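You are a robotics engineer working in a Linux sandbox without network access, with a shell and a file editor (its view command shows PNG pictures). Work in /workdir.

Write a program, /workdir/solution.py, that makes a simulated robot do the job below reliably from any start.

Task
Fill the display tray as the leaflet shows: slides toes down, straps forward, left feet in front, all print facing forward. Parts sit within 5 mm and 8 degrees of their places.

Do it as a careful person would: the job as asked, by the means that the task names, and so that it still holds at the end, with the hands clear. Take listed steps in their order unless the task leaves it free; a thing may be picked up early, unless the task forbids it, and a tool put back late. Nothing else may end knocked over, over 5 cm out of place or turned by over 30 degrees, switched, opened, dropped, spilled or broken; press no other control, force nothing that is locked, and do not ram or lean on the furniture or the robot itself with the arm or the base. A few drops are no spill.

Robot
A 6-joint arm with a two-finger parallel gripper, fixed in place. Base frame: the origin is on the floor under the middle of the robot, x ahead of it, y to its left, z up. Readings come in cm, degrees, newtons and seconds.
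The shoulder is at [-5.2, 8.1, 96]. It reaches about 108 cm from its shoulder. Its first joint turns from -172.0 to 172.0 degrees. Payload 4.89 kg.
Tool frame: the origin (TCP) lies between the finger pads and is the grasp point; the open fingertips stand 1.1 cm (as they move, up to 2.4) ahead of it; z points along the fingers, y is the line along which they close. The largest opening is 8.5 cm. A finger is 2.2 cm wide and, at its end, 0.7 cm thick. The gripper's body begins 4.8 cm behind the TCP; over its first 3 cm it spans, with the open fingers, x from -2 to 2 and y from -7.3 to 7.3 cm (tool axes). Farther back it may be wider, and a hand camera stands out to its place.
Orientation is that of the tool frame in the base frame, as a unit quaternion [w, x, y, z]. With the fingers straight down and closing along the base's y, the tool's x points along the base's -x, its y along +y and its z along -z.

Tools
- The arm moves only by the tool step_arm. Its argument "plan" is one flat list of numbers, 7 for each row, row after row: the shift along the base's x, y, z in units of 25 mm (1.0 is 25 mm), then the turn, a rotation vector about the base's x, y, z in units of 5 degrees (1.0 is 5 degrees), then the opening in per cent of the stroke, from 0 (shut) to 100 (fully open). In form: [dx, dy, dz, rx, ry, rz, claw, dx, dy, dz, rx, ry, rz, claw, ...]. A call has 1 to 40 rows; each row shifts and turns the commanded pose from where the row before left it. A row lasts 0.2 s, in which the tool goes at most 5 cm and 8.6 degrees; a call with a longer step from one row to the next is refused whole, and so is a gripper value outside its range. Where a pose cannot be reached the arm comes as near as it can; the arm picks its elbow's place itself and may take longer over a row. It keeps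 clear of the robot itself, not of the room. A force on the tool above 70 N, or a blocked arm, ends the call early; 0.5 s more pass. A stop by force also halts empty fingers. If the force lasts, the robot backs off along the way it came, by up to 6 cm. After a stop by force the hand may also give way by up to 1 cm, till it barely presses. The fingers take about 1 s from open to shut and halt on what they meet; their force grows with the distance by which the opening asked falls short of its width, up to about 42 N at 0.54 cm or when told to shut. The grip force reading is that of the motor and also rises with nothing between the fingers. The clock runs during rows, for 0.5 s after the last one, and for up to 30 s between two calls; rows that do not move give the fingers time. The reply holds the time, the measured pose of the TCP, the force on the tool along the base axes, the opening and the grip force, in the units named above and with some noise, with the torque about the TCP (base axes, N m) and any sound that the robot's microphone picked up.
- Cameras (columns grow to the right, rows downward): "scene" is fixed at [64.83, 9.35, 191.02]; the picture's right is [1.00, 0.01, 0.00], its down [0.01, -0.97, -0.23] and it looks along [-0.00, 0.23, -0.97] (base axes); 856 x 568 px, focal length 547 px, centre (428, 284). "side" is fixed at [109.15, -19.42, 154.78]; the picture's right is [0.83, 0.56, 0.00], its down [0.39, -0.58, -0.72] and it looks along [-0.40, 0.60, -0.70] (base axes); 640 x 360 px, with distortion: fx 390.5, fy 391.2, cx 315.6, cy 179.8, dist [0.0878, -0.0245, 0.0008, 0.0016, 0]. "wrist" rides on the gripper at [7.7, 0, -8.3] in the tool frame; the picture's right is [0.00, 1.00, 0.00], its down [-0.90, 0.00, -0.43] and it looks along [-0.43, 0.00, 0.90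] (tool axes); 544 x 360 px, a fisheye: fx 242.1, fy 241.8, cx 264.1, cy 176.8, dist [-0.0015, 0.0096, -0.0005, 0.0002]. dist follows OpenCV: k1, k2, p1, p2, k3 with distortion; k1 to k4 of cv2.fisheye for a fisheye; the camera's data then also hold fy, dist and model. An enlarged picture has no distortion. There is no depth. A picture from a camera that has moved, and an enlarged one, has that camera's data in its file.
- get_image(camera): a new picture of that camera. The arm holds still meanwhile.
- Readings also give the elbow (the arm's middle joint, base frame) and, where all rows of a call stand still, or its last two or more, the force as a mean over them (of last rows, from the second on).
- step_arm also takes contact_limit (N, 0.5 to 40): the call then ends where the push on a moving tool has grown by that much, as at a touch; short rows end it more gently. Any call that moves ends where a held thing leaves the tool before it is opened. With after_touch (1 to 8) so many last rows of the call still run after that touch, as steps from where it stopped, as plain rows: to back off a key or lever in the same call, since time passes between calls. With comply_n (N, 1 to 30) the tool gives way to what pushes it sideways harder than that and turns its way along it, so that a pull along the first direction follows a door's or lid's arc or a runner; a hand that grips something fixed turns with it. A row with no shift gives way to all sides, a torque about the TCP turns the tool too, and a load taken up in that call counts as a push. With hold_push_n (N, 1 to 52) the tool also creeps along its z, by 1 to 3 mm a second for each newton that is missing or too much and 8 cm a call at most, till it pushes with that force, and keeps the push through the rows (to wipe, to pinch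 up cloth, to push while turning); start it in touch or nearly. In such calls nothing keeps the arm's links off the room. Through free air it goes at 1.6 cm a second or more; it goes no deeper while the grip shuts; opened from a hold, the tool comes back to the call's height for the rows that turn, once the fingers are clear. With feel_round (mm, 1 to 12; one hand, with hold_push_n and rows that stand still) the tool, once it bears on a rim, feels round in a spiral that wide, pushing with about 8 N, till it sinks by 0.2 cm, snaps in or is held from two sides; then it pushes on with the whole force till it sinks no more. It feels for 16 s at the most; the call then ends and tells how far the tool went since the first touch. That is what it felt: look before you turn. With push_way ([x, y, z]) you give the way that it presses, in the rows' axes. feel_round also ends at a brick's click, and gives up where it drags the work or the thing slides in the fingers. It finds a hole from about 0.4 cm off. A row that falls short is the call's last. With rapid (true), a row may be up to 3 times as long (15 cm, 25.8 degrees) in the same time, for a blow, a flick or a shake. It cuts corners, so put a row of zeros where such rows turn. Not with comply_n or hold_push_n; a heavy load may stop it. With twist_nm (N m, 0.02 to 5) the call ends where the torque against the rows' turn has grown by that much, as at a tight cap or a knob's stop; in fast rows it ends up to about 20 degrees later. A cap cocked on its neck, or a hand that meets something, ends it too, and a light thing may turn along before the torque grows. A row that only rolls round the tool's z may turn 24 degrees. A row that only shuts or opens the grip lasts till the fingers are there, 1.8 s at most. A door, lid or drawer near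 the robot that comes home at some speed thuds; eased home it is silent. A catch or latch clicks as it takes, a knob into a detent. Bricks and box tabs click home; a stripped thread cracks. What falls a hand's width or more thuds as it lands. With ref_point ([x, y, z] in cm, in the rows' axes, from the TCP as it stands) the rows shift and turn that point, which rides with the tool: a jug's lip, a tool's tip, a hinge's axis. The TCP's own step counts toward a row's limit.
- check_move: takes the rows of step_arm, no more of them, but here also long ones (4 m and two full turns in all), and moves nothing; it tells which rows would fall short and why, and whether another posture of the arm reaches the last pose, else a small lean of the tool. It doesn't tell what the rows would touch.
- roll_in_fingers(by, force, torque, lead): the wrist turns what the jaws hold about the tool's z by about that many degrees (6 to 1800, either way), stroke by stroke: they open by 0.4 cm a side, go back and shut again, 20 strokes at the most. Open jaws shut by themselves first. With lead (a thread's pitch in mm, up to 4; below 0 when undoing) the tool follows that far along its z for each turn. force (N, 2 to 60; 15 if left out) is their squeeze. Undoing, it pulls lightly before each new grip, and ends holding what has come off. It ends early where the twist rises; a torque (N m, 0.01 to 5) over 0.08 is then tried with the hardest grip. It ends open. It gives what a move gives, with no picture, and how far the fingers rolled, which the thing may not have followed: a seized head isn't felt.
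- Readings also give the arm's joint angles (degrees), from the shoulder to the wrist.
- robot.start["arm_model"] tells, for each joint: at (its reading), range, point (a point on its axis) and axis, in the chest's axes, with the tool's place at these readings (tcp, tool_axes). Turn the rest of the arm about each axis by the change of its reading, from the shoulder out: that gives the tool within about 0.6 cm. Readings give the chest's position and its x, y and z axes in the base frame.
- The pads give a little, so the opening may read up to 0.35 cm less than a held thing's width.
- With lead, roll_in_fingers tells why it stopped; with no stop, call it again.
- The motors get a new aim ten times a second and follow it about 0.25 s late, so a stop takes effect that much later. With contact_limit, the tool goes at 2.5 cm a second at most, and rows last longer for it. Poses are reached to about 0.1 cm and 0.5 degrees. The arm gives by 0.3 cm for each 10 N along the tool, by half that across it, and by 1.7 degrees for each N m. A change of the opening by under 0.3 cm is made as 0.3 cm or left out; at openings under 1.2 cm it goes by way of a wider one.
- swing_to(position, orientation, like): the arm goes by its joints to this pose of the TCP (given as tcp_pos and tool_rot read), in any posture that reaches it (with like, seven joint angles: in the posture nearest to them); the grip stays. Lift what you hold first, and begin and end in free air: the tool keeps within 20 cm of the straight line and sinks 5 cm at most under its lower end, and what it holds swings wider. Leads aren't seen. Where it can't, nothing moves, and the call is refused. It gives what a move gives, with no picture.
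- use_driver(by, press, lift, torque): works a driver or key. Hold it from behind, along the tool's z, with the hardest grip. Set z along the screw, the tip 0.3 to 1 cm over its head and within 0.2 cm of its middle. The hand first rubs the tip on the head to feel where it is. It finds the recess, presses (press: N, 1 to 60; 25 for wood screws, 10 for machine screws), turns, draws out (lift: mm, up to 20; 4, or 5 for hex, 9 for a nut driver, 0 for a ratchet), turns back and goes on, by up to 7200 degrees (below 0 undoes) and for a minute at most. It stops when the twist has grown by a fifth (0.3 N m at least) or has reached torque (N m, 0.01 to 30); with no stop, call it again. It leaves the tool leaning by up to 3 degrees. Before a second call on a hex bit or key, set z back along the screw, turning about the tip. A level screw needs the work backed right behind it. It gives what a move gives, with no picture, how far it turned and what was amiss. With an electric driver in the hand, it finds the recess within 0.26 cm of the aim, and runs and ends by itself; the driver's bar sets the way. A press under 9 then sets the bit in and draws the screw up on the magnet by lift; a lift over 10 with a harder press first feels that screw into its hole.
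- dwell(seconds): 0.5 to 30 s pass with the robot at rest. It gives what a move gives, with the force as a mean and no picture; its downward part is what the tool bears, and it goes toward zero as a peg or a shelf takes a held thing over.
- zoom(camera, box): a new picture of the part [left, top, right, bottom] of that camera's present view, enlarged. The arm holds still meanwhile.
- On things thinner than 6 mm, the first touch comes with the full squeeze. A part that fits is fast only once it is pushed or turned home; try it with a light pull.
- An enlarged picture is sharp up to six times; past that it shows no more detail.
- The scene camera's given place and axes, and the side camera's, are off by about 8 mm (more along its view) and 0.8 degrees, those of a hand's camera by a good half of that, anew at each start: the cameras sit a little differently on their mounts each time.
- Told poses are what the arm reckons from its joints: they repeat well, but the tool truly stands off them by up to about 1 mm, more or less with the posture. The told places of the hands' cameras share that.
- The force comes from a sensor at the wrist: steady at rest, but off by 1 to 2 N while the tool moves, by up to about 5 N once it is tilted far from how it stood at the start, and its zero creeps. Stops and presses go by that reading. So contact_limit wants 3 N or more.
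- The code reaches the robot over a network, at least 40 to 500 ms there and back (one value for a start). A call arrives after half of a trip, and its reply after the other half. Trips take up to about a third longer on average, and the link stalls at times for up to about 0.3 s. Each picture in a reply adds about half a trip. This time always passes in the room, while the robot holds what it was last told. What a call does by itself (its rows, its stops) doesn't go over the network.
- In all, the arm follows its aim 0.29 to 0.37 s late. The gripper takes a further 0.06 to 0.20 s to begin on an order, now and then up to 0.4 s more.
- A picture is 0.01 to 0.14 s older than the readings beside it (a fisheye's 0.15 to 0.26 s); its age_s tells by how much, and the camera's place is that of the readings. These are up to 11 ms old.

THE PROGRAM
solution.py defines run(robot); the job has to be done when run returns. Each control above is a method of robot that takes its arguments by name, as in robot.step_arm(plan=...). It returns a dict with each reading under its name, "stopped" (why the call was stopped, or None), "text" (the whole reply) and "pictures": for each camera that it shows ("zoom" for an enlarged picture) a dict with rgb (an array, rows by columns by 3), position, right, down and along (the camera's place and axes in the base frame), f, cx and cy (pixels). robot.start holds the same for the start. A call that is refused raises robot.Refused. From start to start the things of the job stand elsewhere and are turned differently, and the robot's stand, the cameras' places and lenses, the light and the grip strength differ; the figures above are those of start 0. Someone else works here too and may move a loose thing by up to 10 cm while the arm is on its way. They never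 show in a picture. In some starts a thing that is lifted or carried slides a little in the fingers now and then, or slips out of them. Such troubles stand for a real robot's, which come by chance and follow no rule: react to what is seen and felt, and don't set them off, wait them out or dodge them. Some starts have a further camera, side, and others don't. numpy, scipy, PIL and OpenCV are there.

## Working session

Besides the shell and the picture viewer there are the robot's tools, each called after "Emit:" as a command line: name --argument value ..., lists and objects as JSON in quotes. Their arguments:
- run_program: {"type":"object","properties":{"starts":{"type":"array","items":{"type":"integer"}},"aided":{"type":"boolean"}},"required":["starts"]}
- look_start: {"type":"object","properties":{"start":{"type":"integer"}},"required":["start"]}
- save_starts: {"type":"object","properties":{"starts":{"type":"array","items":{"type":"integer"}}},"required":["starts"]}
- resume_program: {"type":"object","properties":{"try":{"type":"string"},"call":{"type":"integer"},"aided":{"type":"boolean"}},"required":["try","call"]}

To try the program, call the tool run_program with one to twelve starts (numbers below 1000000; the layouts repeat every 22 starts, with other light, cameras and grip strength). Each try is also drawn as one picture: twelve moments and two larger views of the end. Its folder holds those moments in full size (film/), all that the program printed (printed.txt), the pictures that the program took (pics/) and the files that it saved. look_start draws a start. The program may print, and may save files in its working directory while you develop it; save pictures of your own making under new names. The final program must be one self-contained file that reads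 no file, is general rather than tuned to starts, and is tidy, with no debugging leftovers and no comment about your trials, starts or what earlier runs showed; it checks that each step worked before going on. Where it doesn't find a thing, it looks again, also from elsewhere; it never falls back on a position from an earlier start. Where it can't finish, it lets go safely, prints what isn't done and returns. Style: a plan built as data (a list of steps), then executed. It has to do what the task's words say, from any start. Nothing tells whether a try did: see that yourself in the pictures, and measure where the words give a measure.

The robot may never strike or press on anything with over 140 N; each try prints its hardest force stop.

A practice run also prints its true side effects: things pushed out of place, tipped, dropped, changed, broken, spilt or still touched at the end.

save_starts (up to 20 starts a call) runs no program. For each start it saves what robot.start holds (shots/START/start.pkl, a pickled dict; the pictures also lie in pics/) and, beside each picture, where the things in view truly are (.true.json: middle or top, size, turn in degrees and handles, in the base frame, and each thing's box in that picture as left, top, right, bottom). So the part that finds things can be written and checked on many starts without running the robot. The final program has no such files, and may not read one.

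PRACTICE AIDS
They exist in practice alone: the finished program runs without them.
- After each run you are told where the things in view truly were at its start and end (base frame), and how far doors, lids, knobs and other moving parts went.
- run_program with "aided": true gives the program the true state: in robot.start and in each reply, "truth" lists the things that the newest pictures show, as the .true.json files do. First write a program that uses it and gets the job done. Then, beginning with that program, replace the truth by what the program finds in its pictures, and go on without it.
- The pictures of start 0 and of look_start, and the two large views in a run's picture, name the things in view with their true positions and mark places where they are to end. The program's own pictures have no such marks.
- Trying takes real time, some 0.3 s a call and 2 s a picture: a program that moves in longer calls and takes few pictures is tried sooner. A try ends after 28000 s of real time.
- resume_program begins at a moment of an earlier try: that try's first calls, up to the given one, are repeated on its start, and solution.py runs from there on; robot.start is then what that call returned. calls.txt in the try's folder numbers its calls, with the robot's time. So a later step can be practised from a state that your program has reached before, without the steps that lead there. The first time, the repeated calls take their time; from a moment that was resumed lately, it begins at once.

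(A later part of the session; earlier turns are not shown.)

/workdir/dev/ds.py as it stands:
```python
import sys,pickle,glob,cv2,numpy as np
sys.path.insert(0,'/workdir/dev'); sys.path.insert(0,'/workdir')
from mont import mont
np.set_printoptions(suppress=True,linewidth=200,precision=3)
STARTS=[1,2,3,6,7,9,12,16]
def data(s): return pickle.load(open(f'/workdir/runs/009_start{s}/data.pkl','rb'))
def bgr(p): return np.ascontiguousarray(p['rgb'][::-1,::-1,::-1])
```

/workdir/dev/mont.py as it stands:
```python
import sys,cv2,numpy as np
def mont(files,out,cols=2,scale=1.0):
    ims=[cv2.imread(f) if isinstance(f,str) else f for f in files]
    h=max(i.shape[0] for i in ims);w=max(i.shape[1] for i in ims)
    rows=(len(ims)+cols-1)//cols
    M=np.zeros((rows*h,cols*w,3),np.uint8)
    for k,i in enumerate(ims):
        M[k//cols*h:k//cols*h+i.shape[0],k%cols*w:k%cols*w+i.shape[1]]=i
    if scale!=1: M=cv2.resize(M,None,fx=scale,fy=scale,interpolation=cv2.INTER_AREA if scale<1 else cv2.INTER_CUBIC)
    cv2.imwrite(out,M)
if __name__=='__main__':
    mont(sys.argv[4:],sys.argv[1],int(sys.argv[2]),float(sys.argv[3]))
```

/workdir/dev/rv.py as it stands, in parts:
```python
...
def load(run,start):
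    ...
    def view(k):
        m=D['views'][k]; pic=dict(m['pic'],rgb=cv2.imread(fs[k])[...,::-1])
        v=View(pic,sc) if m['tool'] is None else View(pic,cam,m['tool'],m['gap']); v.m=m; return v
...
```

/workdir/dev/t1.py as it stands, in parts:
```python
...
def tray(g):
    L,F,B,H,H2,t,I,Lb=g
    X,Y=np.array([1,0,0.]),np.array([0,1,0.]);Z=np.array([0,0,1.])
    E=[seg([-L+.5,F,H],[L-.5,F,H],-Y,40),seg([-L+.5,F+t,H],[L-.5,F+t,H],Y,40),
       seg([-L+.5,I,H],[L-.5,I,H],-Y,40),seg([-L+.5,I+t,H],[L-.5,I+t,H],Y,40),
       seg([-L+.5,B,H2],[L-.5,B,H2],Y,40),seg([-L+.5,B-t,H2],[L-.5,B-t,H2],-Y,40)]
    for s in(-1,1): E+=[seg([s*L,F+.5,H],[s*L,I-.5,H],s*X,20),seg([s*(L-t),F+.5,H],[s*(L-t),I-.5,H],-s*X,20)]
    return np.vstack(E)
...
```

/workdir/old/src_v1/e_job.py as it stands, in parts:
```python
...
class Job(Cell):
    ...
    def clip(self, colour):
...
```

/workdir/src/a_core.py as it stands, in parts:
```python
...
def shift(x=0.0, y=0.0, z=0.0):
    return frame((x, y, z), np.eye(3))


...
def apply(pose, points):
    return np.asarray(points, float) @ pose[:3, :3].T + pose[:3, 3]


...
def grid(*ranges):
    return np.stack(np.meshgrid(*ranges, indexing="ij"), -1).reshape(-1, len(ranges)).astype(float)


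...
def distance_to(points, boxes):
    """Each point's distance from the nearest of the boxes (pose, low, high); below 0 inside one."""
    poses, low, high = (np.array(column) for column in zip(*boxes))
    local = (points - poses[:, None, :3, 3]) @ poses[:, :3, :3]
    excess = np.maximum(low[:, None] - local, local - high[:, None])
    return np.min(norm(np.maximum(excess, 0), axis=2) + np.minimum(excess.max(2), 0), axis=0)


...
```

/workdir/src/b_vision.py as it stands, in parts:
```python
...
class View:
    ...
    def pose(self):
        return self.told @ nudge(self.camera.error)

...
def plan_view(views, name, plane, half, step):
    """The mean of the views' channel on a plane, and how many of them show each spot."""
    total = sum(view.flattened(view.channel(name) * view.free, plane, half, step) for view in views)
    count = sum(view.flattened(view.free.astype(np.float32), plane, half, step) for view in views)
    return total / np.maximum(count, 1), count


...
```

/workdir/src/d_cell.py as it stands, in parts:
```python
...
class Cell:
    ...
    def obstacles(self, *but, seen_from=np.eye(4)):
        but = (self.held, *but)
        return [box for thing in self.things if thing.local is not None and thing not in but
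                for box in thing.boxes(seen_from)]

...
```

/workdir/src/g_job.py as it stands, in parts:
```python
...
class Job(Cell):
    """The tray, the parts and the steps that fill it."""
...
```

```bash
cd /workdir; cat dev/wrap.py; cat dev/mkres.py; cat dev/ev.sh; cat dev/rv.py; cat dev/hunt2.py | head -40; ls runs | tail -20
```

```text
# ---- development logging
import pickle as _pk, sys as _sys, time as _tm, traceback as _tb
np.set_printoptions(suppress=True,linewidth=220,precision=2)
_LOG=open('log.txt','w'); _ST=dict(n=0,views=[],truth={},job=None,clock=0,fits=[],rel=None,sits=[])
def _p(*a): print(f"[{_ST['n']} {_ST['clock']:.0f}s]",*a,file=_LOG,flush=True)
def _d(a,b): d=inv(b)@a; return np.r_[at(d),rotation_vector(d)].round(2)
def _who(k=2):
    f=_sys._getframe(k); out=[]
    while f and len(out)<2:
        if f.f_code.co_name not in ('g','fit','scan','<genexpr>','<listcomp>','_tinit','<lambda>','_vinit'): out.append(f.f_code.co_name)
        f=f.f_back
    return '<'.join(out)
def _truth(T):
    j=_ST['job']; H=j and j.held
    for t in T or []:
        v=np.r_[t['centre'],t['yaw'],t['tilt']]; nm=t['name']
        if H and norm(v[:3]-apply(H.pose,H.bounds.mean((0,1))))<2.5 and ((H.colour or 'divider') in nm):
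            if _ST['rel'] is None or _ST['rel'][0] is not H: _ST['rel']=(H,None)
            rel=np.r_[apply(inv(j.arm.pose),v[:3]),v[4]-np.degrees(np.arccos(np.clip(H.pose[2,2],-1,1)))]
            if _ST['rel'][1] is not None and (norm(rel[:3]-_ST['rel'][1][:3])>.22): _p('   SLIP',H.name,_ST['rel'][1],rel)
            _ST['rel']=(H,rel); _p('   held',nm[:12],'centre err',apply(inv(H.pose),v[:3])-(H.bounds.max((0,1))+H.bounds.min((0,1)))/2,'tilt err',round(rel[3]))
            _ST['truth'].pop(nm,None); continue
        if 'short' in nm: continue
        o=_ST['truth'].get(nm)
        ch=o is not None and (norm(v[:3]-o[:3])>.25 or abs(v[3:]-o[3:]).max()>2)
        if ch: _p('   MOVED' if norm(v[:3]-o[:3])>1.5 else '   truth',nm[:14],v,'from',o)
        if o is None or ch: _ST['truth'][nm]=v
    if not H: _ST['rel']=None
class _Robot:
    def __init__(s,r): s._r=r; s.start=r.start; s.Refused=r.Refused
    def __getattr__(s,n):
        def f(**k):
            r=getattr(s._r,n)(**k); _ST['n']+=1; _ST['clock']=r.get('clock',_ST['clock'])
            if r.get('stopped'): _p('   STOP',r['stopped'][11:15],'touch' if 'changed by as' in r['stopped'] else r['stopped'][15:80],r.get('wrist_force'),'w',r['width'])
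            if n=='step_arm' and not r.get('stopped') and ('short' in r['text'] or 'reach' in r['text']): _p('   SHORT',r['text'][:400].replace('\n',' '))
            if 'leant' in r['text']: _p('   LEANT',[l for l in r['text'].split('\n') if 'leant' in l])
            if n=='zoom': _ST['tr']=r.get('truth'); _truth(r.get('truth'))
            return r
        return f
_vi=View.__init__
def _vinit(s,picture,camera,tool=None,gap=None):
    _vi(s,picture,camera,tool,gap); s.k=len(_ST['views'])
    _ST['views'].append(dict(n=_ST['n'],pic={k:v for k,v in picture.items() if k!='rgb'},tool=tool,gap=gap,truth=_ST.get('tr'),who=_who(3),tray=None if _ST['job'] is None else _ST['job'].tray.pose))
View.__init__=_vinit
_fit=fit
def fit(views,cues,pose,spread,*a,**k):
    r=_fit(views,cues,pose,spread,*a,**k); _p('  fit',_who(),[v.k for v in views],_d(r[0],pose),round(r[1],2))
    _ST['fits'].append(dict(who=_who(),n=_ST['n'],part=_ST.get('part'),share=r[1],views=[v.k for v in views],start=pose,pose=r[0],held=k.get('held',False),marks=[cues(at(inv(inv(v.pose)@(v.tool@r[0] if k.get('held') else r[0])))) for v in views])); return r
_scan=scan
def scan(*a,**k):
    r=_scan(*a,**k); _p('  scan',_who(),a[1][0][0],[(round(s,2),at(p)[:2].round(1).tolist(),round(yaw_of(p))) for s,p in r]); return r
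def _trace(cls,name,show):
    f=getattr(cls,name)
    def g(s,*a,**k):
        r=f(s,*a,**k); t=show(s,a,r)
        if t!='': _p(' ',name,_who(),t)
        return r
    g.__name__=name; setattr(cls,name,g)
_trace(Cell,'lower',lambda s,a,r:f'left {r:.2f} off {_d(s.arm.pose,a[-1])} F {s.arm.force} w {s.arm.width}')
_trace(Arm,'grip',lambda s,a,r:f'{a[0]:.1f} -> {r}')
_trace(Slide,'choose_hold',lambda s,a,r:f'heel {HEEL_HOLDS.index(r[0])}' if r[1] is None else f'carry {CARRY_HOLDS.index(r[0])} room {s.room(r[0],s.pose):.1f} to {_d(r[1],s.cell.tray.pose)[[0,1,5]]}')
def _sat(s,a,r):
    T=[t for t in _ST.get('tr') or [] if norm(np.array(t['centre'])-apply(s.pose,(s.bounds.max((0,1))+s.bounds.min((0,1)))/2))<1.5 and (s.colour or 'divider') in t['name']]
    c=apply(inv(s.cell.tray.pose),np.array(T[0]['centre'])) if T else None
    return f"{s.name} {r} err {_d(s.pose,s.target)} true {c} {T and (round(T[0]['yaw']-yaw_of(s.cell.tray.pose)),T[0]['tilt'])}"
_trace(Part,'sits',_sat)
_ji=Job.__init__
def _jinit(s,robot): _ji(s,robot); _ST['job']=s
Job.__init__=_jinit
_ti=Trouble.__init__
def _tinit(s,*a): _ti(s,*a); _p('TROUBLE',a,_who())
Trouble.__init__=_tinit
def _save():
    j=_ST['job']; ix=lambda b: None if b is None else -1 if b is j.arm else j.things.index(b)
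    _pk.dump(dict(things=[(ix(t.base),t.local) for t in j.things],flags=[{k:getattr(t,k) for k in ('astray','done','home','ready') if hasattr(t,k)} for t in j.things],cam=(j.wrist.error,j.wrist.gain),overview=[v.k for v in j.overview],gap=j.arm.gap),open(f'state_{_ST["n"]:04d}.pkl','wb'))
_ip=Part.advance
def _ipart(part):
    if _ST.get('part')!=part.name: _p('STEP',part.name); _ST['part']=part.name
    _save(); return _ip(part)
Part.advance=_ipart
def _terr(s):
    c=apply(s.pose,s.middle); key=s.name.replace(' slide','-foot').replace(' clip',' size').split()[-2:]
    T=[t for v in _ST['views'][-4:] for t in v['truth'] or [] if all(k in t['name'] for k in key)]
    t=min(T,key=lambda t:norm(t['centre']-c)) if T else None
    return f"at {apply(inv(s.tray.pose),c).round(1)} tilt {np.degrees(np.arccos(np.clip(s.pose[2,2],-1,1))):.0f} true {t and t['tilt']} err {t and apply(inv(s.pose),t['centre'])-s.middle}"
_trace(Part,'hunt',lambda s,a,r:_terr(s))
_trace(Part,'best_hold',lambda s,a,r:f"cost {r[0].cost:.2f} gap {r[0].gap:.1f} tip {at(r[0].pose@shift(z=2.4)).round(1)} way {r[0].pose[:3,2].round(2)} world {r[1][:3,2].round(2)} room {s.cell.room(r[1],r[0].gap,s):.1f}")
_trace(Part,'seize_seated',lambda s,a,r:'mend'); _trace(Slide,'push_back',lambda s,a,r:'mend')
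_trace(Part,'rest',lambda s,a,r:f"{apply(inv(s.tray.pose),at(r)).round(1)} z {r[:3,2].round(2)}")
_trace(Card,'held_side',lambda s,a,r:r)
_trace(Card,'sight_standing',lambda s,a,r:f'{r:.2f} true {[apply(inv(a[0]),np.array(t["centre"]))[:2].round(2) for t in _ST["tr"] or [] if "divider" in t["name"] and norm(t["centre"][:2]-at(a[0])[:2])<4]}')
_trace(Part,'judge',lambda s,a,r:f"{s.name} {s.done} {_d(r[0],s.target)} {r[1]:.2f}" if 'review' in _who(3) else '')
_run=run
def run(robot):
    t0=_tm.process_time()
    try: _run(_Robot(robot))
    except Exception: _p(_tb.format_exc()); print(_tb.format_exc()[-600:])
    _T=_ST.get('tr') or []
    _P=[tpose for t in _T if 'tray' in t['name'] for tpose in [shift(*t['centre'][:2],TABLE)@turn(Z,t['yaw'])]]
    if _P:
        _E=[(t['name'].replace('-foot toddler slide','')[:12],*(apply(inv(_P[0]),t['centre'])[:2]-(COLUMNS[t['name'].split()[0]],2.46 if 'right' in t['name'] else -3.11)).round(2).tolist(),t['tilt']) for t in _T if 'slide' in t['name']]
        _p('FINAL',' '.join(f'{x:+.1f}{y:+.1f}/{k}' for n,x,y,k in _E))
    _p('END cpu',round(_tm.process_time()-t0)); j=_ST['job']
    _pk.dump(dict(views=_ST['views'],fits=_ST['fits'],cam=(j.wrist.error,j.wrist.gain,j.overhead.error,j.overhead.gain),things=[(getattr(t,'name',None),t.pose) for t in j.things]),open('dev.pkl','wb'))
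# usage: mkres.py RUN START N driver.py [extra dev modules]  -> solution.py that restores the job's state and calls drive(job)
import sys,base64,subprocess,pickle
run,st,n,drv=sys.argv[1:5]
S=open(f'/workdir/runs/{int(run):03d}_start{st}/state_{int(n):04d}.pkl','rb').read()
lens=pickle.load(open('/workdir/shots/0/start.pkl','rb'))
subprocess.run(['sh','/workdir/dev/mk.sh','wrap',*sys.argv[5:]],check=True)
open('/workdir/solution.py','a').write(f'''

import base64 as _b64
def _restore(robot):
    S=_pk.loads(_b64.b64decode({base64.b64encode(S)!r}))
    st=dict(robot.start); st['pictures']={{**robot.get_image(camera='wrist')['pictures'],**robot.get_image(camera='scene')['pictures']}}; robot.start=st
    j=Job(robot)
    for t,(b,l),f in zip(j.things,S['things'],S['flags']):
        t.base=None if b is None else j.arm if b==-1 else j.things[b]; t.local=l; t.__dict__.update(f)
        if b==-1: t.hold=getattr(t,'usual',HEEL_HOLDS[0])
    j.wrist.error,j.wrist.gain=S['cam']; j.arm.gap=S['gap']
    return j
def _finish(job,first):
    for _, action, arguments in PLAN[first:]:
        if trouble := job.persist(action, arguments):
            job.give_up(); print('Stopped',trouble); return
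    print('filled')
def _tr(j,key):
    j.snap(at(j.tray.pose)+10*Z,30)
    T=[t for t in _ST['tr'] if 'tray' in t['name']][0]; P=shift(*T['centre'][:2],TABLE)@turn(Z,T['yaw'])
    return [(t['name'][:12],apply(inv(P),t['centre']).round(2).tolist(),t['tilt']) for t in _ST['tr'] if key in t['name']]
def _run(robot): drive(_restore(robot))
'''+open(drv).read())
# usage: ev.sh RUN [pattern]
for r in runs/$(printf %03d $1)_start*; do echo "== $r"; grep -E "${2:-TROUBLE|LEANT|sight_st|MOVED|STOP.*(tool|force|block)|\]   sits.*False|\]   hunt|\]   best_hold| mend$|FINAL|\]   rest|INJECT|held_side|\]   judge.*False|END|Error}" $r/log.txt | sed 's/advance<_ipart//; s/take<advance//; s/rescue<advance//' | cut -c1-190; done
# usage: rv.py RUN START cols scale crop k k k ...   (views, with the overlays of the last fit using them)
exec(open('/workdir/dev/lib.py').read())
import pickle
from mont import mont
def load(run,start):
    d=f'/workdir/runs/{int(run):03d}_start{start}'
    D=pickle.load(open(d+'/dev.pkl','rb')); fs=sorted(glob.glob(d+'/pics/*_zoom.png'),key=lambda f:int(f.split('/')[-1].split('_')[0]))
    fs=fs[len(fs)-len(D['views']):]
    cam=Camera(*D['cam'][:2]); sc=Camera(*D['cam'][2:])
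    def view(k):
        m=D['views'][k]; pic=dict(m['pic'],rgb=cv2.imread(fs[k])[...,::-1])
        v=View(pic,sc) if m['tool'] is None else View(pic,cam,m['tool'],m['gap']); v.m=m; return v
    return D,view
if __name__=='__main__':
    run,start,cols,sc,crop=sys.argv[1:6]; D,view=load(run,start); ims=[]
    for a in sys.argv[6:]:
        plain=a.endswith('p'); k=int(a.rstrip('p')); v=view(k); items=[]; last={}
        for f in D['fits']:
            if k in f['views']: last[f['who']]=f
        for f in ([] if plain else last.values()):
            items.append((lambda eye,f=f:f['marks'][f['views'].index(k)],v.tool@f['pose'] if f['held'] else f['pose']))
        im=show(v,items,float(sc),int(crop) if items else None); cv2.putText(im,f"{k} n{v.m['n']}",(5,20),0,0.6,(0,255,255),2); ims.append(im)
    mont(ims,'/workdir/v/a.png',int(cols))
exec(open('/workdir/dev/drops.py').read().split("if __name__=='__main__':\n    ims")[0])
class FakeRobot:
    start=dict(tool_rot=[0,0,1,0],tcp_pos=[19,41,108],width=8.5,wrist_force=[0,0,0],stopped=None)
def job_at(run,st,n):
    S=pickle.load(open(f'/workdir/runs/{run:03d}_start{st}/state_{n:04d}.pkl','rb')); j=Job(FakeRobot())
    for t,(b,l) in zip(j.things,S['things']): t.base=None if b is None else j.arm if b==-1 else j.things[b]; t.local=l
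    return j
def model(part):
    n=part.name
    if 'slide' in n: return slide_appearance(part.colour,part.foot),part.cues
    if 'clip' in n or 'star' in n: return clip_appearance(part.colour),part.cues
    ring=card_ring(part.half,part.height,1.3 if 'header' in n else 0); slots=LONG_SLOTS if 'long' in n else SHORT_SLOTS if 'short' in n else []
    return card_appearance(ring,slots,HEADER_FRONT if 'header' in n else None),card_cues(ring,slots,"header" in n)
def one(a):
    run,i,pat=a; st,e,view,D=list(drops(run,pat))[i]; j=job_at(run,st,e['n']); part=j.parts[e['name']]
    views=[view(k) for k in e['views']]
    tt=[t for v in views for t in v.m['truth'] if 'tray' in t['name']]
    if tt and norm(np.array(tt[0]['centre'][:2])-at(j.tray.pose)[:2])>.5: j.tray.locate(tpose(tt[0]))
    t=time.time(); app,cues=model(part); mid=(part.bounds.max((0,1))+part.bounds.min((0,1)))/2
    col=getattr(part,'colour',None)
    dec=[b for o in j.parts.values() if o is not part and col and getattr(o,'colour',None)==col and o.local is not None for b in o.boxes()]
    H=Hunt(app,views,j.obstacles(part),dec)
    low=apply(e['pose'],part.points(3))[:,2].min()-TABLE; R=H.best([shift(z=-k*low)@e['pose'] for k in (0.3,0.6,0.9,1.2)],3); t1=time.time()-t
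    turns=[turn(a,k) for a,k in ((X,0),(X,180),(Y,180),(Z,180),(Y,90),(Y,-90))]
    F=[]
    for p in [R[0]@about(mid,T) for T in turns]+R[1:]:
        bx=[(inv(p)@b[0],b[1],b[2]) for b in j.obstacles(part) if distance_to(apply(p,mid)[None],[b])[0]<25]
        q,sh=fit(views,unhidden(cues,bx),p,(1,1,1,8,8,8)); F.append((sh,H.score(q[None])[0],q))
    b=max(range(len(F)),key=lambda k:F[k][0]+F[k][1]); P=F[b][2]; c=apply(P,mid)
    key=e['name'].replace(' slide','-foot').replace(' clip',' size').split()[-2:]
    tr=[t for v in views for t in v.m['truth'] if all(k in t['name'] for k in key)]
    tr=min(tr,key=lambda t:norm(t['centre']-c)) if tr else None
    txt=f"{i} {st} {e['name'][:12]} b{b} sh {np.array([f[0] for f in F])} sc {np.array([f[1] for f in F])} err {tr and (c-tr['centre']).round(1)} tilt {np.degrees(np.arccos(P[2,2])):.0f}/{tr and tr['tilt']} t {t1:.0f} {time.time()-t:.0f}".replace('0.','.')
    im=show(views[1 if 'long' in e['name'] or 'head' in e['name'] else 2],[(cues,P)],0.7 if 'long' in e['name'] or 'head' in e['name'] else 2.5 if 'clip' in e['name'] or 'star' in e['name'] else 1.1,260); cv2.putText(im,str(i),(5,16),0,0.55,(0,255,255),2)
    return txt,im
if __name__=='__main__':
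    from multiprocessing import Pool
    cv2.setNumThreads(1)
    run,pat=int(sys.argv[1]),sys.argv[2]; idx=[int(a) for a in sys.argv[3:]] or range(len(list(drops(run,pat))))
    with Pool(os.cpu_count()) as P: out=P.map(one,[(run,i,pat) for i in idx],1)
025_start113
025_start114
025_start15
025_start7
026_start114
027_start114
028_start101
029_start114
030_start114
031_start114
032_start112
032_start113
032_start115
032_start116
032_start117
032_start118
032_start119
032_start120
032_start121
032_start122
```

```bash
cd /workdir; tail -40 runs/032_start120/log.txt | cut -c1-220; ls runs/032_start120 | head -30; ls runs/032_start120/pics | tail -30
```

```text
[496 1170s]   held_side set_down<advance 0
[498 1179s]   lower set_down<advance left 0.40 off [-0.06 -0.03 -0.4  -0.    0.26 -0.01] F [-0.27 -0.44  7.72] w 0.28
[499 1181s]   grip set_down<advance 1.3 -> 1.27
[501 1184s]   grip set_down<advance 2.5 -> 2.48
[503 1187s]   sight_standing set_down<advance -0.11 true []
[505 1192s]   grip seize<seize 0.0 -> 0.28
[506 1194s] Traceback (most recent call last):
  File "solution.py", line 2142, in run
    try: _run(_Robot(robot))
         ~~~~^^^^^^^^^^^^^^^
  File "solution.py", line 2040, in run
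    if trouble := job.persist(action, arguments):
                  ~~~~~~~~~~~^^^^^^^^^^^^^^^^^^^
  File "solution.py", line 1981, in persist
    return action(self, *arguments)
  File "solution.py", line 1963, in install
    if not any(self.busy_with.advance() for _ in range(12)):
           ~~~^^^^^^^^^^^^^^^^^^^^^^^^^^^^^^^^^^^^^^^^^^^^^
  File "solution.py", line 1963, in <genexpr>
    if not any(self.busy_with.advance() for _ in range(12)):
               ~~~~~~~~~~~~~~~~~~~~~~^^
  File "solution.py", line 2125, in _ipart
    _save(); return _ip(part)
                    ~~~^^^^^^
  File "solution.py", line 1158, in advance
    self.put()
    ~~~~~~~~^^
  File "solution.py", line 1202, in put
    self.bring()
    ~~~~~~~~~~^^
  File "solution.py", line 1576, in bring
    if apply(inv(end), at(foot))[1] < -2 or norm((at(foot) - at(self.home))[:2]) > 25:
                                                             ~~^^^^^^^^^^^
  File "solution.py", line 69, in at
    return pose[:3, 3]
           ~~~~^^^^^^^
TypeError: 'NoneType' object is not subscriptable

[506 1194s] FINAL -0.1-0.2/95 +0.0-0.1/93 -0.1+0.2/90 +0.1+0.2/90 -0.1+0.1/92 +0.1+0.2/90 -0.2+0.2/91 +0.1+0.2/90
[506 1194s] END cpu 112
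calls.txt
dev.pkl
film
film.png
log.txt
pics
printed.txt
solution.py
state_0037.pkl
state_0047.pkl
state_0062.pkl
state_0066.pkl
state_0076.pkl
state_0085.pkl
state_0089.pkl
state_0099.pkl
state_0108.pkl
state_0112.pkl
state_0122.pkl
state_0128.pkl
state_0132.pkl
state_0140.pkl
state_0148.pkl
state_0152.pkl
state_0160.pkl
state_0169.pkl
state_0173.pkl
state_0181.pkl
state_0185.pkl
state_0193.pkl
516_zoom.json
516_zoom.png
518_zoom.json
518_zoom.png
522_zoom.json
522_zoom.png
524_zoom.json
524_zoom.png
526_zoom.json
526_zoom.png
528_zoom.json
528_zoom.png
530_zoom.json
530_zoom.png
532_zoom.json
532_zoom.png
535_zoom.json
535_zoom.png
537_zoom.json
537_zoom.png
539_zoom.json
539_zoom.png
541_zoom.json
541_zoom.png
543_zoom.json
543_zoom.png
545_zoom.json
545_zoom.png
557_zoom.json
557_zoom.png
```

```bash
cd /workdir; grep -n "STEP header" runs/032_start120/log.txt; awk '/STEP header/{f=1} f' runs/032_start120/log.txt | head -40 | cut -c1-200; grep -m3 "scan" runs/032_start120/log.txt; grep "candidates<survey" runs/032_start120/log.txt | head -3 | cut -c1-200
```

```text
472:[434 1019s] STEP header
[434 1019s] STEP header
[438 1026s]   scan examine<find red [(1.02, [52.3, 75.9], -46)]
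[438 1026s]   fit examine<find [128, 129] [ 0.39  0.21 -0.1  -1.27  0.    0.1 ] 0.49
[442 1031s]   scan candidates<find red [(0.79, [52.9, 75.3], -45)]
[446 1040s]   scan examine<find red [(0.99, [52.2, 76.0], -46)]
[446 1040s]   fit examine<find [132, 133] [ 0.55  0.26 -0.13 -1.3   0.    0.48] 0.5
[452 1049s]   scan candidates<find red [(0.79, [52.6, 75.5], -45)]
[456 1057s]   scan examine<find red [(1.0, [52.2, 76.0], -46)]
[456 1057s]   fit examine<find [137, 138] [ 0.48  0.23 -0.13 -1.57 -0.    0.5 ] 0.5
[462 1068s]   scan candidates<find red [(0.69, [80.9, 106.6], 11)]
[466 1076s]   scan examine<find red [(0.6, [78.6, 103.7], 15)]
[466 1076s]   fit examine<find [142, 143] [-0.32 -0.02  0.   -0.47  0.   -0.23] 0.05
[466 1076s] TROUBLE ('it is not to be found',) find<take
[467 1078s]   grip note_loss<recover 8.5 -> 8.53
[470 1086s]   fit track<find [144] [-0.04  0.    0.    0.    0.   -0.09] 0.57
[470 1086s]   fit track<find [144] [ 0.02 -0.03  0.    0.    0.   -0.14] 0.91
[470 1086s]   fit track<find [144] [ 0.06 -0.03  0.    0.    0.   -0.06] 0.9
[474 1092s]   fit track<views [145, 146] [-0.13  0.1   0.    0.    0.    0.14] 0.71
[474 1092s]   fit track<views [145, 146] [-0.08 -0.04  0.    0.    0.   -0.01] 0.69
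[474 1092s]   fit track<views [145, 146] [ 0.05 -0.12  0.    0.    0.   -0.11] 0.7
[474 1092s]   fit measure<judge [145, 146] [ 0.13 -0.   -0.23 -0.08  0.55  0.36] 0.29
[474 1092s]   sits rescue<advance header False err [-1.47  2.7  -5.1   0.    0.    0.5 ] true None []
[492 1144s]   fit hunt<rescue [152, 153, 154, 155] [0.1  0.   0.08 0.39 0.03 0.34] 0.83
[492 1144s]   fit hunt<rescue [152, 153, 154, 155] [ 0.31 -0.01 -0.05  0.8   1.71  0.42] 0.84
[492 1144s]   fit hunt<rescue [152, 153, 154, 155] [-0.27 -0.25  0.02  0.95 -1.63 -0.44] 0.8
[492 1144s]   fit hunt<rescue [152, 153, 154, 155] [ 0.25  0.4   0.02 -1.43  1.47 -0.27] 0.71
[492 1144s]   fit hunt<rescue [152, 153, 154, 155] [-0.21  0.02 -0.02 -0.91 -1.55  0.44] 0.84
[492 1144s]   fit hunt<rescue [152, 153, 154, 155] [ 0.37  0.   -0.14 -0.21  0.67 -0.5 ] 0.26
[492 1144s]   fit hunt<rescue [152, 153, 154, 155] [-0.34 -0.1  -0.04  0.4  -1.19  0.42] 0.34
[492 1144s]   hunt rescue<advance at [-1.2  8.9  8.7] tilt 2 true None err None
[492 1144s]   best_hold rescue<advance cost 0.03 gap 1.7 tip [-1.6  0.  -1.9] way [ 0.  0. -1.] world [ 0.02  0.02 -1.  ] room 1.9
[495 1168s]   grip seize<seize 0.0 -> 0.28
[496 1170s]   held_side set_down<advance 0
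[498 1179s]   lower set_down<advance left 0.40 off [-0.06 -0.03 -0.4  -0.    0.26 -0.01] F [-0.27 -0.44  7.72] w 0.28
[499 1181s]   grip set_down<advance 1.3 -> 1.27
[501 1184s]   grip set_down<advance 2.5 -> 2.48
[503 1187s]   sight_standing set_down<advance -0.11 true []
[505 1192s]   grip seize<seize 0.0 -> 0.28
[506 1194s] Traceback (most recent call last):
  File "solution.py", line 2142, in run
[1 0s]   scan sight<find_tray blue [(0.8, [48.0, 68.5], -44)]
[3 6s]   scan sight<find_tray blue [(0.72, [48.4, 68.5], -46)]
[13 26s]   scan calibrate<find_tray blue [(0.75, [47.9, 68.5], -46)]
[19 36s]   scan candidates<survey red [(1.18, [52.3, 75.6], -45)]
[19 36s]   scan candidates<survey line [(0.53, [37.3, 58.7], 137), (0.39, [39.5, 56.6], 137), (0.37, [35.0, 60.8], 137)]
[19 36s]   scan candidates<survey line [(0.52, [75.0, 33.6], 43), (0.33, [77.4, 31.1], 43), (0.32, [72.6, 36.2], 43)]
```

```bash
cd /workdir; grep -h "fit examine<find" runs/0[23]*_start*/log.txt | wc -l; for r in runs/025_start* runs/032_start*; do awk '/STEP header/{f=1} f' $r/log.txt | grep -m1 "fit examine<find" | sed "s|^|$r |" | cut -c1-150; done
```

```text
1457
runs/025_start101 [440 982s]   fit examine<find [128, 129] [ 0.37  0.21 -0.03  1.47 -0.    0.16] 0.93
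runs/025_start102 [448 988s]   fit examine<find [130, 131] [-0.37  0.37 -0.17  1.07  0.   -1.14] 0.84
runs/025_start106 [449 1029s]   fit examine<find [136, 137] [ 0.35  0.18 -0.08  1.13  0.    0.13] 0.74
runs/025_start107 [491 1168s]   fit examine<find [145, 146] [ 0.2   0.25 -0.07  1.44 -0.    0.43] 0.85
runs/025_start111 [454 1118s]   fit examine<find [134, 135] [-0.47  0.25 -0.15  1.22 -0.   -0.48] 0.83
runs/025_start113 [589 1400s]   fit examine<find [183, 184] [ 0.28  0.25 -0.07  1.31  0.   -0.23] 0.78
runs/025_start15 [511 1126s]   fit examine<find [153, 154] [ 0.39  0.29 -0.06  0.9  -0.    0.32] 0.84
runs/025_start7 [505 1153s]   fit examine<find [147, 148] [ 0.27  0.17 -0.05  1.3  -0.   -0.27] 0.91
runs/032_start112 [450 998s]   fit examine<find [129, 130] [-0.35  0.11 -0.04  1.55  0.   -0.13] 0.82
runs/032_start113 [445 1065s]   fit examine<find [131, 132] [-0.29  0.25 -0.05  1.34 -0.   -0.21] 0.75
runs/032_start115 [668 1560s]   fit examine<find [178, 179] [ 0.12  0.21 -0.08  1.23 -0.    0.  ] 0.82
runs/032_start116 [445 1027s]   fit examine<find [130, 131] [-0.09  0.24  0.03  1.1  -0.   -0.13] 0.84
runs/032_start118 [500 1229s]   fit examine<find [145, 146] [ 0.16  0.58 -0.15 -0.94  0.   -0.55] 0.84
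runs/032_start119 [615 1440s]   fit examine<find [183, 184] [-0.32  0.19 -0.07  1.29  0.   -0.22] 0.81
runs/032_start120 [438 1026s]   fit examine<find [128, 129] [ 0.39  0.21 -0.1  -1.27  0.    0.1 ] 0.49
runs/032_start121 [442 1027s]   fit examine<find [128, 129] [ 0.21  0.23 -0.03  1.56 -0.   -0.14] 0.9
```

```bash
cd /workdir; python3 dev/rv.py 32 120 2 1.0 700 128 129; python3 -c "
from PIL import Image; print(Image.open('/workdir/v/a.png').size)"
```

```text
(312, 156)
```

View /workdir/v/a.png

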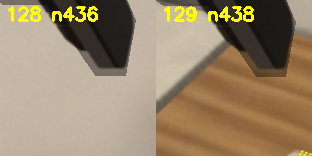

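```bash
cd /workdir; grep -n "def show" -A22 dev/lib.py; python3 dev/rv.py 32 120 2 1.0 0 128 129; python3 -c "
from PIL import Image; print(Image.open('/workdir/v/a.png').size)"
```

```text
17:def show(view,items,sc=1,crop=None,flip=True,gain=1):
18-    im=cv2.resize(np.clip(view.rgb[...,::-1]*gain*(.6+.4*view.free[...,None]),0,255).astype(np.uint8),None,fx=sc,fy=sc,interpolation=cv2.INTER_CUBIC); allp=[]
19-    for cues,pose in items:
20-        loc=inv(view.pose)@pose
21-        for k,(n,m) in enumerate(cues(at(inv(loc)))):
22-            for u,v in (view.pixels(apply(loc,m[:,:3]))+.5)*sc-.5:
23-                if abs(u)<5000 and abs(v)<5000: cv2.circle(im,(int(u*16),int(v*16)),9,[(0,255,255),(255,255,0),(0,0,255)][k%3],-1,cv2.LINE_AA,4); allp.append((u,v))
24-    if crop:
25-        c=np.clip(np.median(allp,0),crop//2,np.array(im.shape[1::-1])-crop//2).astype(int); im=im[c[1]-crop//2:c[1]+crop//2,c[0]-crop//2:c[0]+crop//2]
26-    return np.ascontiguousarray(im[::-1,::-1]) if flip and view.tool is not None else im
(1088, 544)
```

View /workdir/v/a.png

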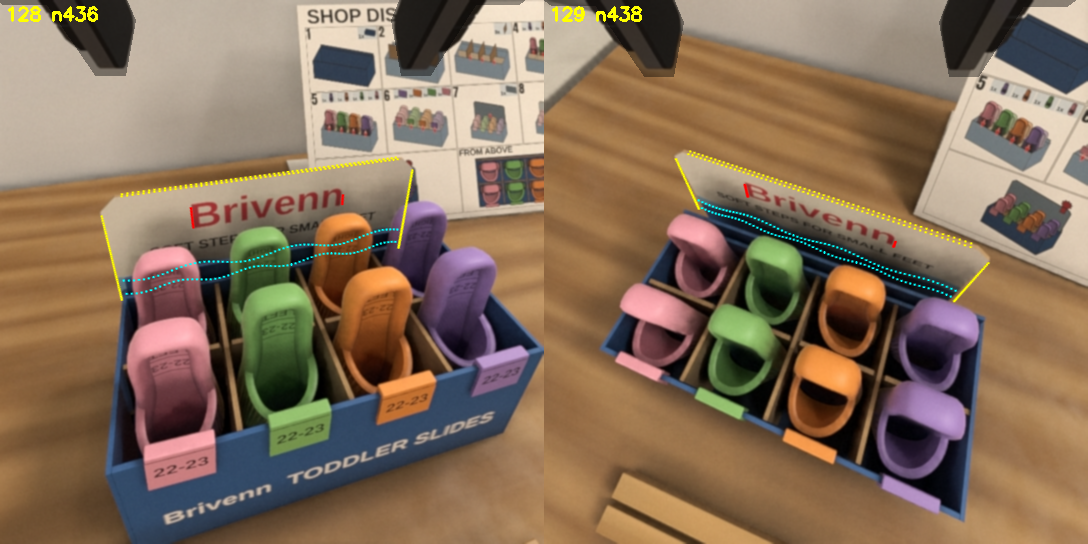

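```bash
cd /workdir; sh dev/ev.sh 32 | awk '/start122/{f=1} f' | head -60
```

```text
== runs/032_start122
[125 237s] TROUBLE ('it catches on its way in',) put<advance
[129 243s]   held_side set_down<advance 0
[136 259s]   sight_standing set_down<advance -1.23 true [array([-1.43, -0.06])]
[163 312s]    STOP row  5: the held thing left the tool; the commanded pose is now the me [-0.4, 0.6, 0.5] w 0.0
[163 312s] TROUBLE ('it is not in the fingers',) follow<go
[164 314s] TROUBLE ('it is not in the fingers',) follow<grip
[190 383s]   hunt  at [50.5 -6.2  2.7] tilt 88 true 88 err [ 0.03 -0.08  0.06]
[190 383s]   best_hold  cost 0.50 gap 2.6 tip [-0.  -0.5 -1.7] way [ 0.   -0.57 -0.82] world [-0.55  0.58 -0.6 ] room 4.9
[193 410s] TROUBLE ('the fingers met something on their way to it',) approach<rescue
[215 470s]   hunt  at [50.5 -6.2  2.6] tilt 88 true 88 err [ 0.03 -0.02  0.08]
[215 470s]   best_hold  cost 0.57 gap 2.6 tip [-3.5 -0.5 -1.7] way [ 0.   -0.57 -0.82] world [-0.54  0.58 -0.61] room 4.9
[219 496s] TROUBLE ('the fingers met something on their way to it',) approach<rescue
[241 555s]   hunt  at [50.5 -6.2  2.6] tilt 88 true 88 err [ 0.02 -0.02  0.08]
[241 555s]   best_hold  cost 0.72 gap 2.6 tip [-3.  -0.5 -1.5] way [ 0.58 -0.57 -0.58] world [ 0.04  0.8  -0.59] room 4.8
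[244 578s] TROUBLE ('the fingers met something on their way to it',) approach<rescue
[266 637s]   hunt  at [50.5 -6.1  2.6] tilt 88 true 88 err [ 0.02 -0.02  0.07]
[266 637s]   best_hold  cost 0.72 gap 2.6 tip [-3.7 -0.5 -4.8] way [ 0.82 -0.57  0.  ] world [ 0.61  0.54 -0.57] room 1.7
[270 664s]   held_side set_down<advance -90
[277 680s]   sight_standing set_down<advance -0.02 true [array([ 0.05, -0.06])]
[280 688s]   held_side set_down<advance -90
[287 704s]   sight_standing set_down<advance -0.03 true [array([ 0.05, -0.35])]
[290 711s]   held_side set_down<advance -90
[297 727s]   sight_standing set_down<advance -0.04 true [array([ 0.05, -0.35])]
[300 734s]   held_side set_down<advance -90
[307 750s]   sight_standing set_down<advance 0.02 true [array([0.12, 0.01])]
[310 757s]   held_side set_down<advance -90
[317 773s]   sight_standing set_down<advance 0.16 true [array([0.2 , 0.08])]
[320 781s]   held_side set_down<advance -90
[327 796s]   sight_standing set_down<advance -0.02 true [array([0.05, 0.08])]
[330 804s]   held_side set_down<advance -90
[337 820s]   sight_standing set_down<advance -0.02 true [array([0.06, 0.36])]
[340 828s]   held_side set_down<advance -90
[347 843s]   sight_standing set_down<advance -0.01 true [array([0.05, 0.08])]
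[350 851s]   held_side set_down<advance -90
[357 867s]   sight_standing set_down<advance -0.00 true [array([ 0.05, -0.35])]
[360 874s]   held_side set_down<advance -90
[367 890s]   sight_standing set_down<advance -0.03 true [array([ 0.05, -0.06])]
[370 898s]   held_side set_down<advance -90
[377 914s]   sight_standing set_down<advance 0.01 true [array([0.06, 0.22])]
[380 921s] TROUBLE ('it does not sit well',) install<persist
[382 924s]    STOP row  3: the held thing left the tool; the commanded pose is now the me [-1.9, -0.1, -0.4] w 0.0
[382 924s] TROUBLE ('it is not in the fingers',) follow<recover
[383 925s] TROUBLE ('it is not in the fingers',) follow<grip
[405 985s]   hunt  at [ 46.9 -10.    2.5] tilt 90 true 90 err [-0.    0.07  0.04]
[405 985s]   best_hold  cost 0.50 gap 2.6 tip [-0.   0.5 -1.7] way [ 0.    0.57 -0.82] world [-0.59  0.57 -0.57] room 1.6
[408 1007s] TROUBLE ('the fingers met something on their way to it',) approach<rescue
[434 1078s]   hunt  at [ 46.8 -10.    2.5] tilt 90 true 90 err [0.   0.05 0.1 ]
[434 1078s]   best_hold  cost 0.57 gap 2.6 tip [-3.5  0.5 -1.7] way [ 0.    0.57 -0.82] world [-0.59  0.57 -0.58] room 1.4
[437 1100s] TROUBLE ('the fingers met something on their way to it',) approach<rescue
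[439 1104s] FINAL -10.0-7.6/0 +42.5+5.2/0 +22.5-8.5/0 -25.6+5.0/0 -44.3+6.4/0 +16.8+4.8/0 +18.6-9.0/0 -38.8-13.4/0
[439 1104s] END cpu 214
```

View /workdir/runs/032_start122/film.png

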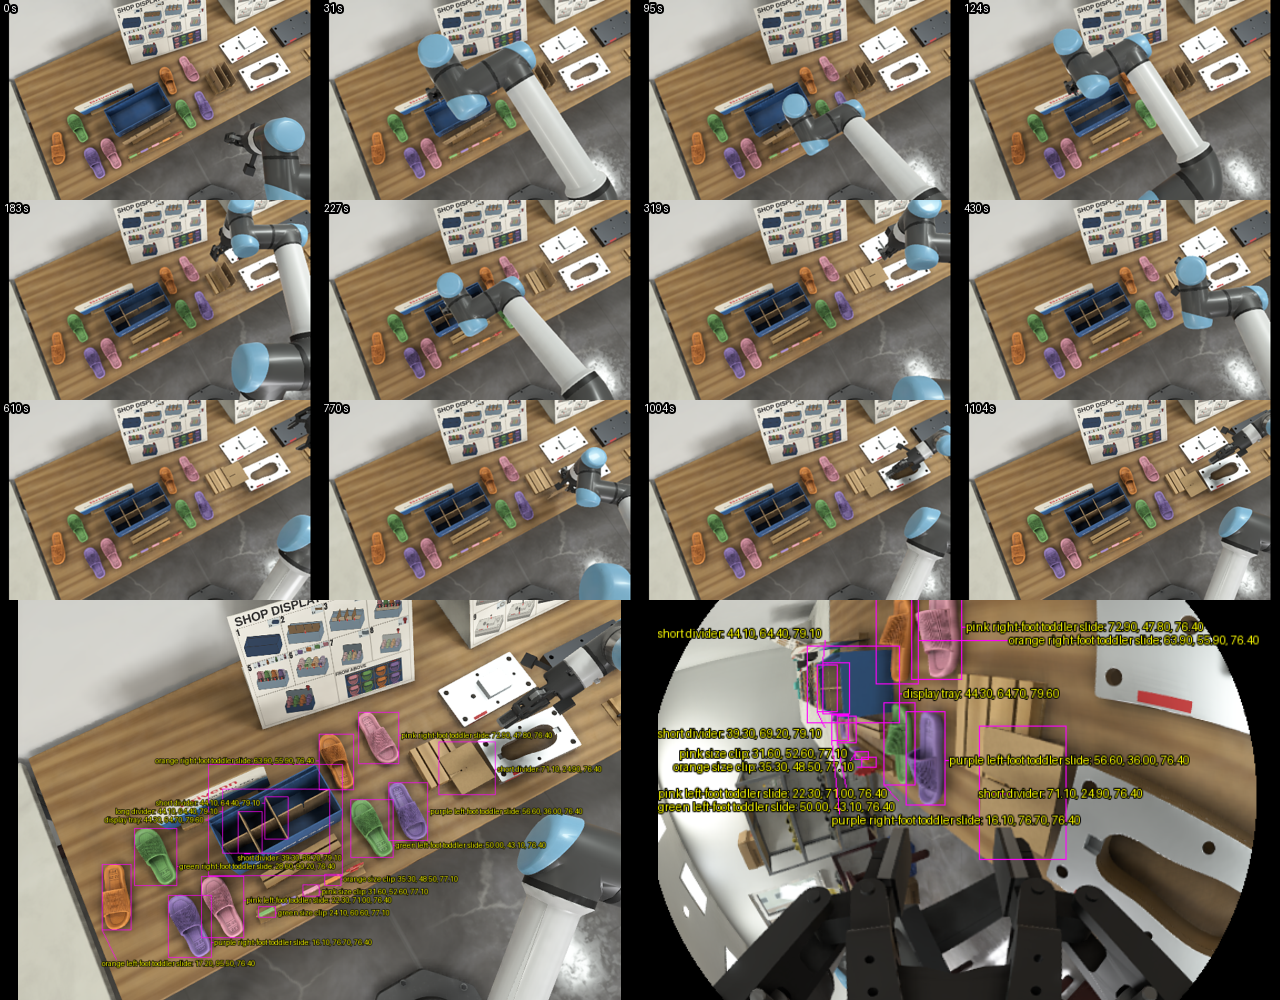

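```bash
cd /workdir; for r in runs/0*_start*; do if [ -f $r/log.txt ] && ! grep -q INJECT $r/log.txt && grep -q "scan sight<find_tray" $r/log.txt; then n=$(awk '/STEP/{s=$4" "$5" "$6} /held thing left/{printf "%s[%s] ", s, substr($1,2)}' $r/log.txt); sl=$(grep -c SLIP $r/log.txt); [ -n "$n" -o $sl -gt 1 ] && echo "$(basename $r) slips=$sl drops: $n :: $(tail -1 $r/printed.txt | cut -c1-50)"; fi; done; ls -d runs/0*_start* | wc -l
```

```text
016_start15 slips=0 drops: pink left slide[309] pink left slide[309]  :: The tray is filled.
016_start7 slips=0 drops: long divider [44] long divider [44]  :: Stopped: long divider: the long divider is not to 
017_start4 slips=4 drops:  :: Stopped: the tray is not to be found. Not done: sh
017_start9 slips=1 drops: long divider [43] long divider [43] long divider [62]  :: Stopped: long divider: the long divider is not to 
022_start101 slips=4 drops: orange right slide[264] orange right slide[264]  :: The tray is filled.
022_start102 slips=3 drops: star  [661] star  [767] star  [767] star  [793] star  [819]  :: Stopped (star: it is not in the fingers). Not done
022_start15 slips=2 drops:  :: Stopped (left short divider: it catches on its way
022_start4 slips=6 drops: long divider [45]  :: The tray is filled.
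022_start9 slips=0 drops: orange left slide[347]  :: The tray is filled.
025_start102 slips=2 drops:  :: The tray is filled.
025_start107 slips=2 drops: green left slide[318] star  [526]  :: The tray is filled.
025_start112 slips=0 drops: orange left slide[329]  :: Stopped (purple clip: the fingers met something on
025_start15 slips=0 drops: orange left slide[308]  :: The tray is filled.
032_start112 slips=4 drops:  :: The tray is filled.
032_start115 slips=1 drops: middle short divider[263]  :: The tray is filled.
032_start117 slips=0 drops: long divider [48]  :: Stopped (long divider: the tray is not to be found
032_start119 slips=1 drops: orange left slide[448]  :: The tray is filled.
032_start120 slips=2 drops:  :: 
032_start122 slips=0 drops: right short divider[163] right short divider[382]  :: Stopped (right short divider: the fingers met some
95
```

```bash
cd /workdir; cat dev/drop.py; sh dev/ev.sh 32 | awk '/start117/{f=1} /start118/{f=0} f' | head -30
```

```text
# ---- fault injection: let a held part fall at a chosen row
import random as _rnd
_DR=dict(left=None,rng=_rnd.Random())
_ga=_Robot.__getattr__
def _ga2(s,n):
    f=_ga(s,n)
    if n!='step_arm': return f
    def g(**k):
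        j=_ST['job']; rows=np.array(k['plan']).reshape(-1,7)
        if _DR['left'] is None or not j or not j.held or j.arm.gap>0: return f(**k)
        moving=np.flatnonzero(abs(rows[:,:6]).sum(1)>0)
        if _DR['left']>=len(moving): _DR['left']-=len(moving); return f(**k)
        i=moving[_DR['left']]; _DR['left']=None
        rows=np.vstack([rows,np.zeros((3,7))])[:i+3][:40]; rows[i:,6]=min(100,100*(j.arm.width+1.6)/STROKE)
        r=dict(f(plan=rows.ravel().tolist())); r['stopped']='stopped in row: the held thing left the tool'
        _p('INJECT',j.held.name,'at',apply(inv(j.tray.pose),at(j.held.pose))); return r
    return g
_Robot.__getattr__=_ga2
== runs/032_start117
[48 101s]    STOP row  8: the held thing left the tool; the commanded pose is now the me [0.1, 0.2, -0.6] w 0.0
[48 101s] TROUBLE ('it is not in the fingers',) follow<go
[49 102s] TROUBLE ('it is not in the fingers',) follow<grip
[53 111s]    MOVED long divider [ 59.8  58.2  78.7 -48.   14. ] from [ 55.8  55.   79.2 -56.    0. ]
[57 116s]   sits  long divider False err [ 0.03 -0.43 16.18 -0.14 -0.24 -0.04] true None []
[75 172s]   hunt  at [ 1.1 -7.3  4.7] tilt 13 true 14 err [-0.   -0.09 -0.03]
[75 172s]   best_hold  cost 0.03 gap 1.7 tip [ 1.6  0.  -1.9] way [ 0.  0. -1.] world [-0.17 -0.15 -0.97] room 0.1
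[79 206s]   held_side set_down<advance 0
[79 206s] TROUBLE ('there is no room to stand it',) set_down<advance
[83 216s]    MOVED display tray [ 58.3  65.9 102.1  41.    5. ] from [ 64.5  63.9  79.6 -48.    0. ]
[85 219s]    MOVED display tray [ 53.7  61.1 116.4  41.    8. ] from [ 58.3  65.9 102.1  41.    5. ]
[87 220s]    MOVED display tray [ 48.6  57.9 110.4  42.   22. ] from [ 53.7  61.1 116.4  41.    8. ]
[89 224s]    MOVED display tray [ 36.3  67.1 100.8  37.    8. ] from [ 48.6  57.9 110.4  42.   22. ]
[91 226s]    MOVED display tray [ 58.   81.6 106.3  35.   28. ] from [ 36.3  67.1 100.8  37.    8. ]
[93 230s]    MOVED display tray [ 52.4  58.  115.   82.   10. ] from [ 58.   81.6 106.3  35.   28. ]
[95 232s]    MOVED display tray [ 56.3  49.1 110.4  82.   22. ] from [ 52.4  58.  115.   82.   10. ]
[97 236s]    MOVED display tray [ 41.   48.  100.9  80.    8. ] from [ 56.3  49.1 110.4  82.   22. ]
[99 240s]    MOVED display tray [ 57.5  59.9 100.9  -9.    8. ] from [ 41.   48.  100.9  80.    8. ]
[101 242s]    MOVED display tray [ 58.6  63.9 116.8   2.   10. ] from [ 57.5  59.9 100.9  -9.    8. ]
[103 245s]    MOVED display tray [ 48.6  69.5 110.5   2.   22. ] from [ 58.6  63.9 116.8   2.   10. ]
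[105 249s]    MOVED display tray [ 43.4  82.3 101.9   2.    8. ] from [ 48.6  69.5 110.5   2.   22. ]
[107 251s]    MOVED display tray [ 70.4  75.5 106.4  -3.   27. ] from [ 43.4  82.3 101.9   2.    8. ]
[107 251s] TROUBLE ('the tray is not to be found',) find<recover
[111 259s]    MOVED display tray [ 58.2  65.9 102.1  42.    5. ] from [ 70.4  75.5 106.4  -3.   27. ]
[113 262s]    MOVED display tray [ 53.7  61.1 116.4  41.    8. ] from [ 58.2  65.9 102.1  42.    5. ]
[115 264s]    MOVED display tray [ 48.7  57.9 110.4  42.   22. ] from [ 53.7  61.1 116.4  41.    8. ]
[117 267s]    MOVED display tray [ 36.1  67.  100.8  39.    8. ] from [ 48.7  57.9 110.4  42.   22. ]
[119 268s]    MOVED display tray [ 40.3  70.6 100.9  41.    8. ] from [ 36.1  67.  100.8  39.    8. ]
[121 273s]    MOVED display tray [ 52.4  58.  115.   82.   10. ] from [ 40.3  70.6 100.9  41.    8. ]
```

```bash
cd /workdir; cat dev/lib.py | head -16; cat dev/mk.sh; cat > dev/jb.py <<'E'
exec(open('/workdir/dev/rv.py').read().split("if __name__")[0])
class FakeRobot:
    start=dict(tool_rot=[0,0,1,0],tcp_pos=[19,41,108],width=8.5,wrist_force=[0,0,0],stopped=None)
def job_at(run,st,n=None):
    d=f'/workdir/runs/{run:03d}_start{st}'
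    f=f'{d}/state_{n:04d}.pkl' if n else sorted(glob.glob(d+'/state_*'))[0]
    S=pickle.load(open(f,'rb')); j=Job(FakeRobot()); D,view=load(run,st)
    for t,(b,l),fl in zip(j.things,S['things'],S['flags']): t.base=None if b is None else j.arm if b==-1 else j.things[b]; t.local=l; t.__dict__.update(fl)
    j.overview=[view(k) for k in S['overview']]; j.D,j.view=D,view
    return j
E
cat > dev/clut.py <<'E'
exec(open('/workdir/dev/jb.py').read())
ims=[]
for st in (112,113,115,116,117,118,119,120,121,122):
    j=job_at(32,st); plane=j.tray.pose@shift(z=1.5); half,step=80,1.0
    wood,count=plan_view(j.overview,'wood',plane,half,step); grey=plan_view(j.overview,'grey',plane,half,step)[0]
    im=np.dstack([grey,wood*.6,wood*.8]); im=(np.clip(im,0,1)*255).astype(np.uint8)
    pts=apply(plane,step*(grid(range(2*half+1),range(2*half+1),[half])[:,[1,0,2]]-half))
    im[distance_to(pts,j.obstacles()).reshape(wood.shape)<0.3]=(0,0,255)
    ims.append(cv2.resize(im[::-1][40:125],None,fx=2.4,fy=2.4,interpolation=0))
mont(ims,'/workdir/v/a.png',3)
E
python3 dev/clut.py
```

```text
import sys,glob
sys.path.insert(0,'/workdir/dev')
exec(''.join(open(f).read() for f in sorted(glob.glob('/workdir/src/[a-z]_*.py'))))
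from ds import *
import json,time
def truth(s): return json.load(open(f'/workdir/shots/{s}/pics/000_scene.true.json'))['things']
def tpose(t,z=None): c=t['centre']; return shift(c[0],c[1],74 if z is None else c[2]+z)@turn(Z,t['yaw'])
def th(T,n): return [t for t in T if n in t['name']]
def diff(a,b): d=inv(b)@a; return np.r_[at(d),rotation_vector(d)].round(2)
def views(s,err=None):
    D=data(s); cam=Camera(); sc=Camera(); V={}
    for d in D: V.setdefault(d['tag'],[]).append(View(d['pic'],sc) if d['tag']=='scene' else View(d['pic'],cam,d['tool'],8.5))
    cam.balance(V['tray']); sc.balance(V['scene'])
    try: cam.error=np.load(f'/workdir/dev/he_{s}.npy') if err is None else err
    except FileNotFoundError: pass
    return V
cd /workdir; cat src/[a-z]_*.py > solution.py; for f in "$@"; do cat dev/$f.py >> solution.py; done; python3 -c "import ast;ast.parse(open('solution.py').read())"
```

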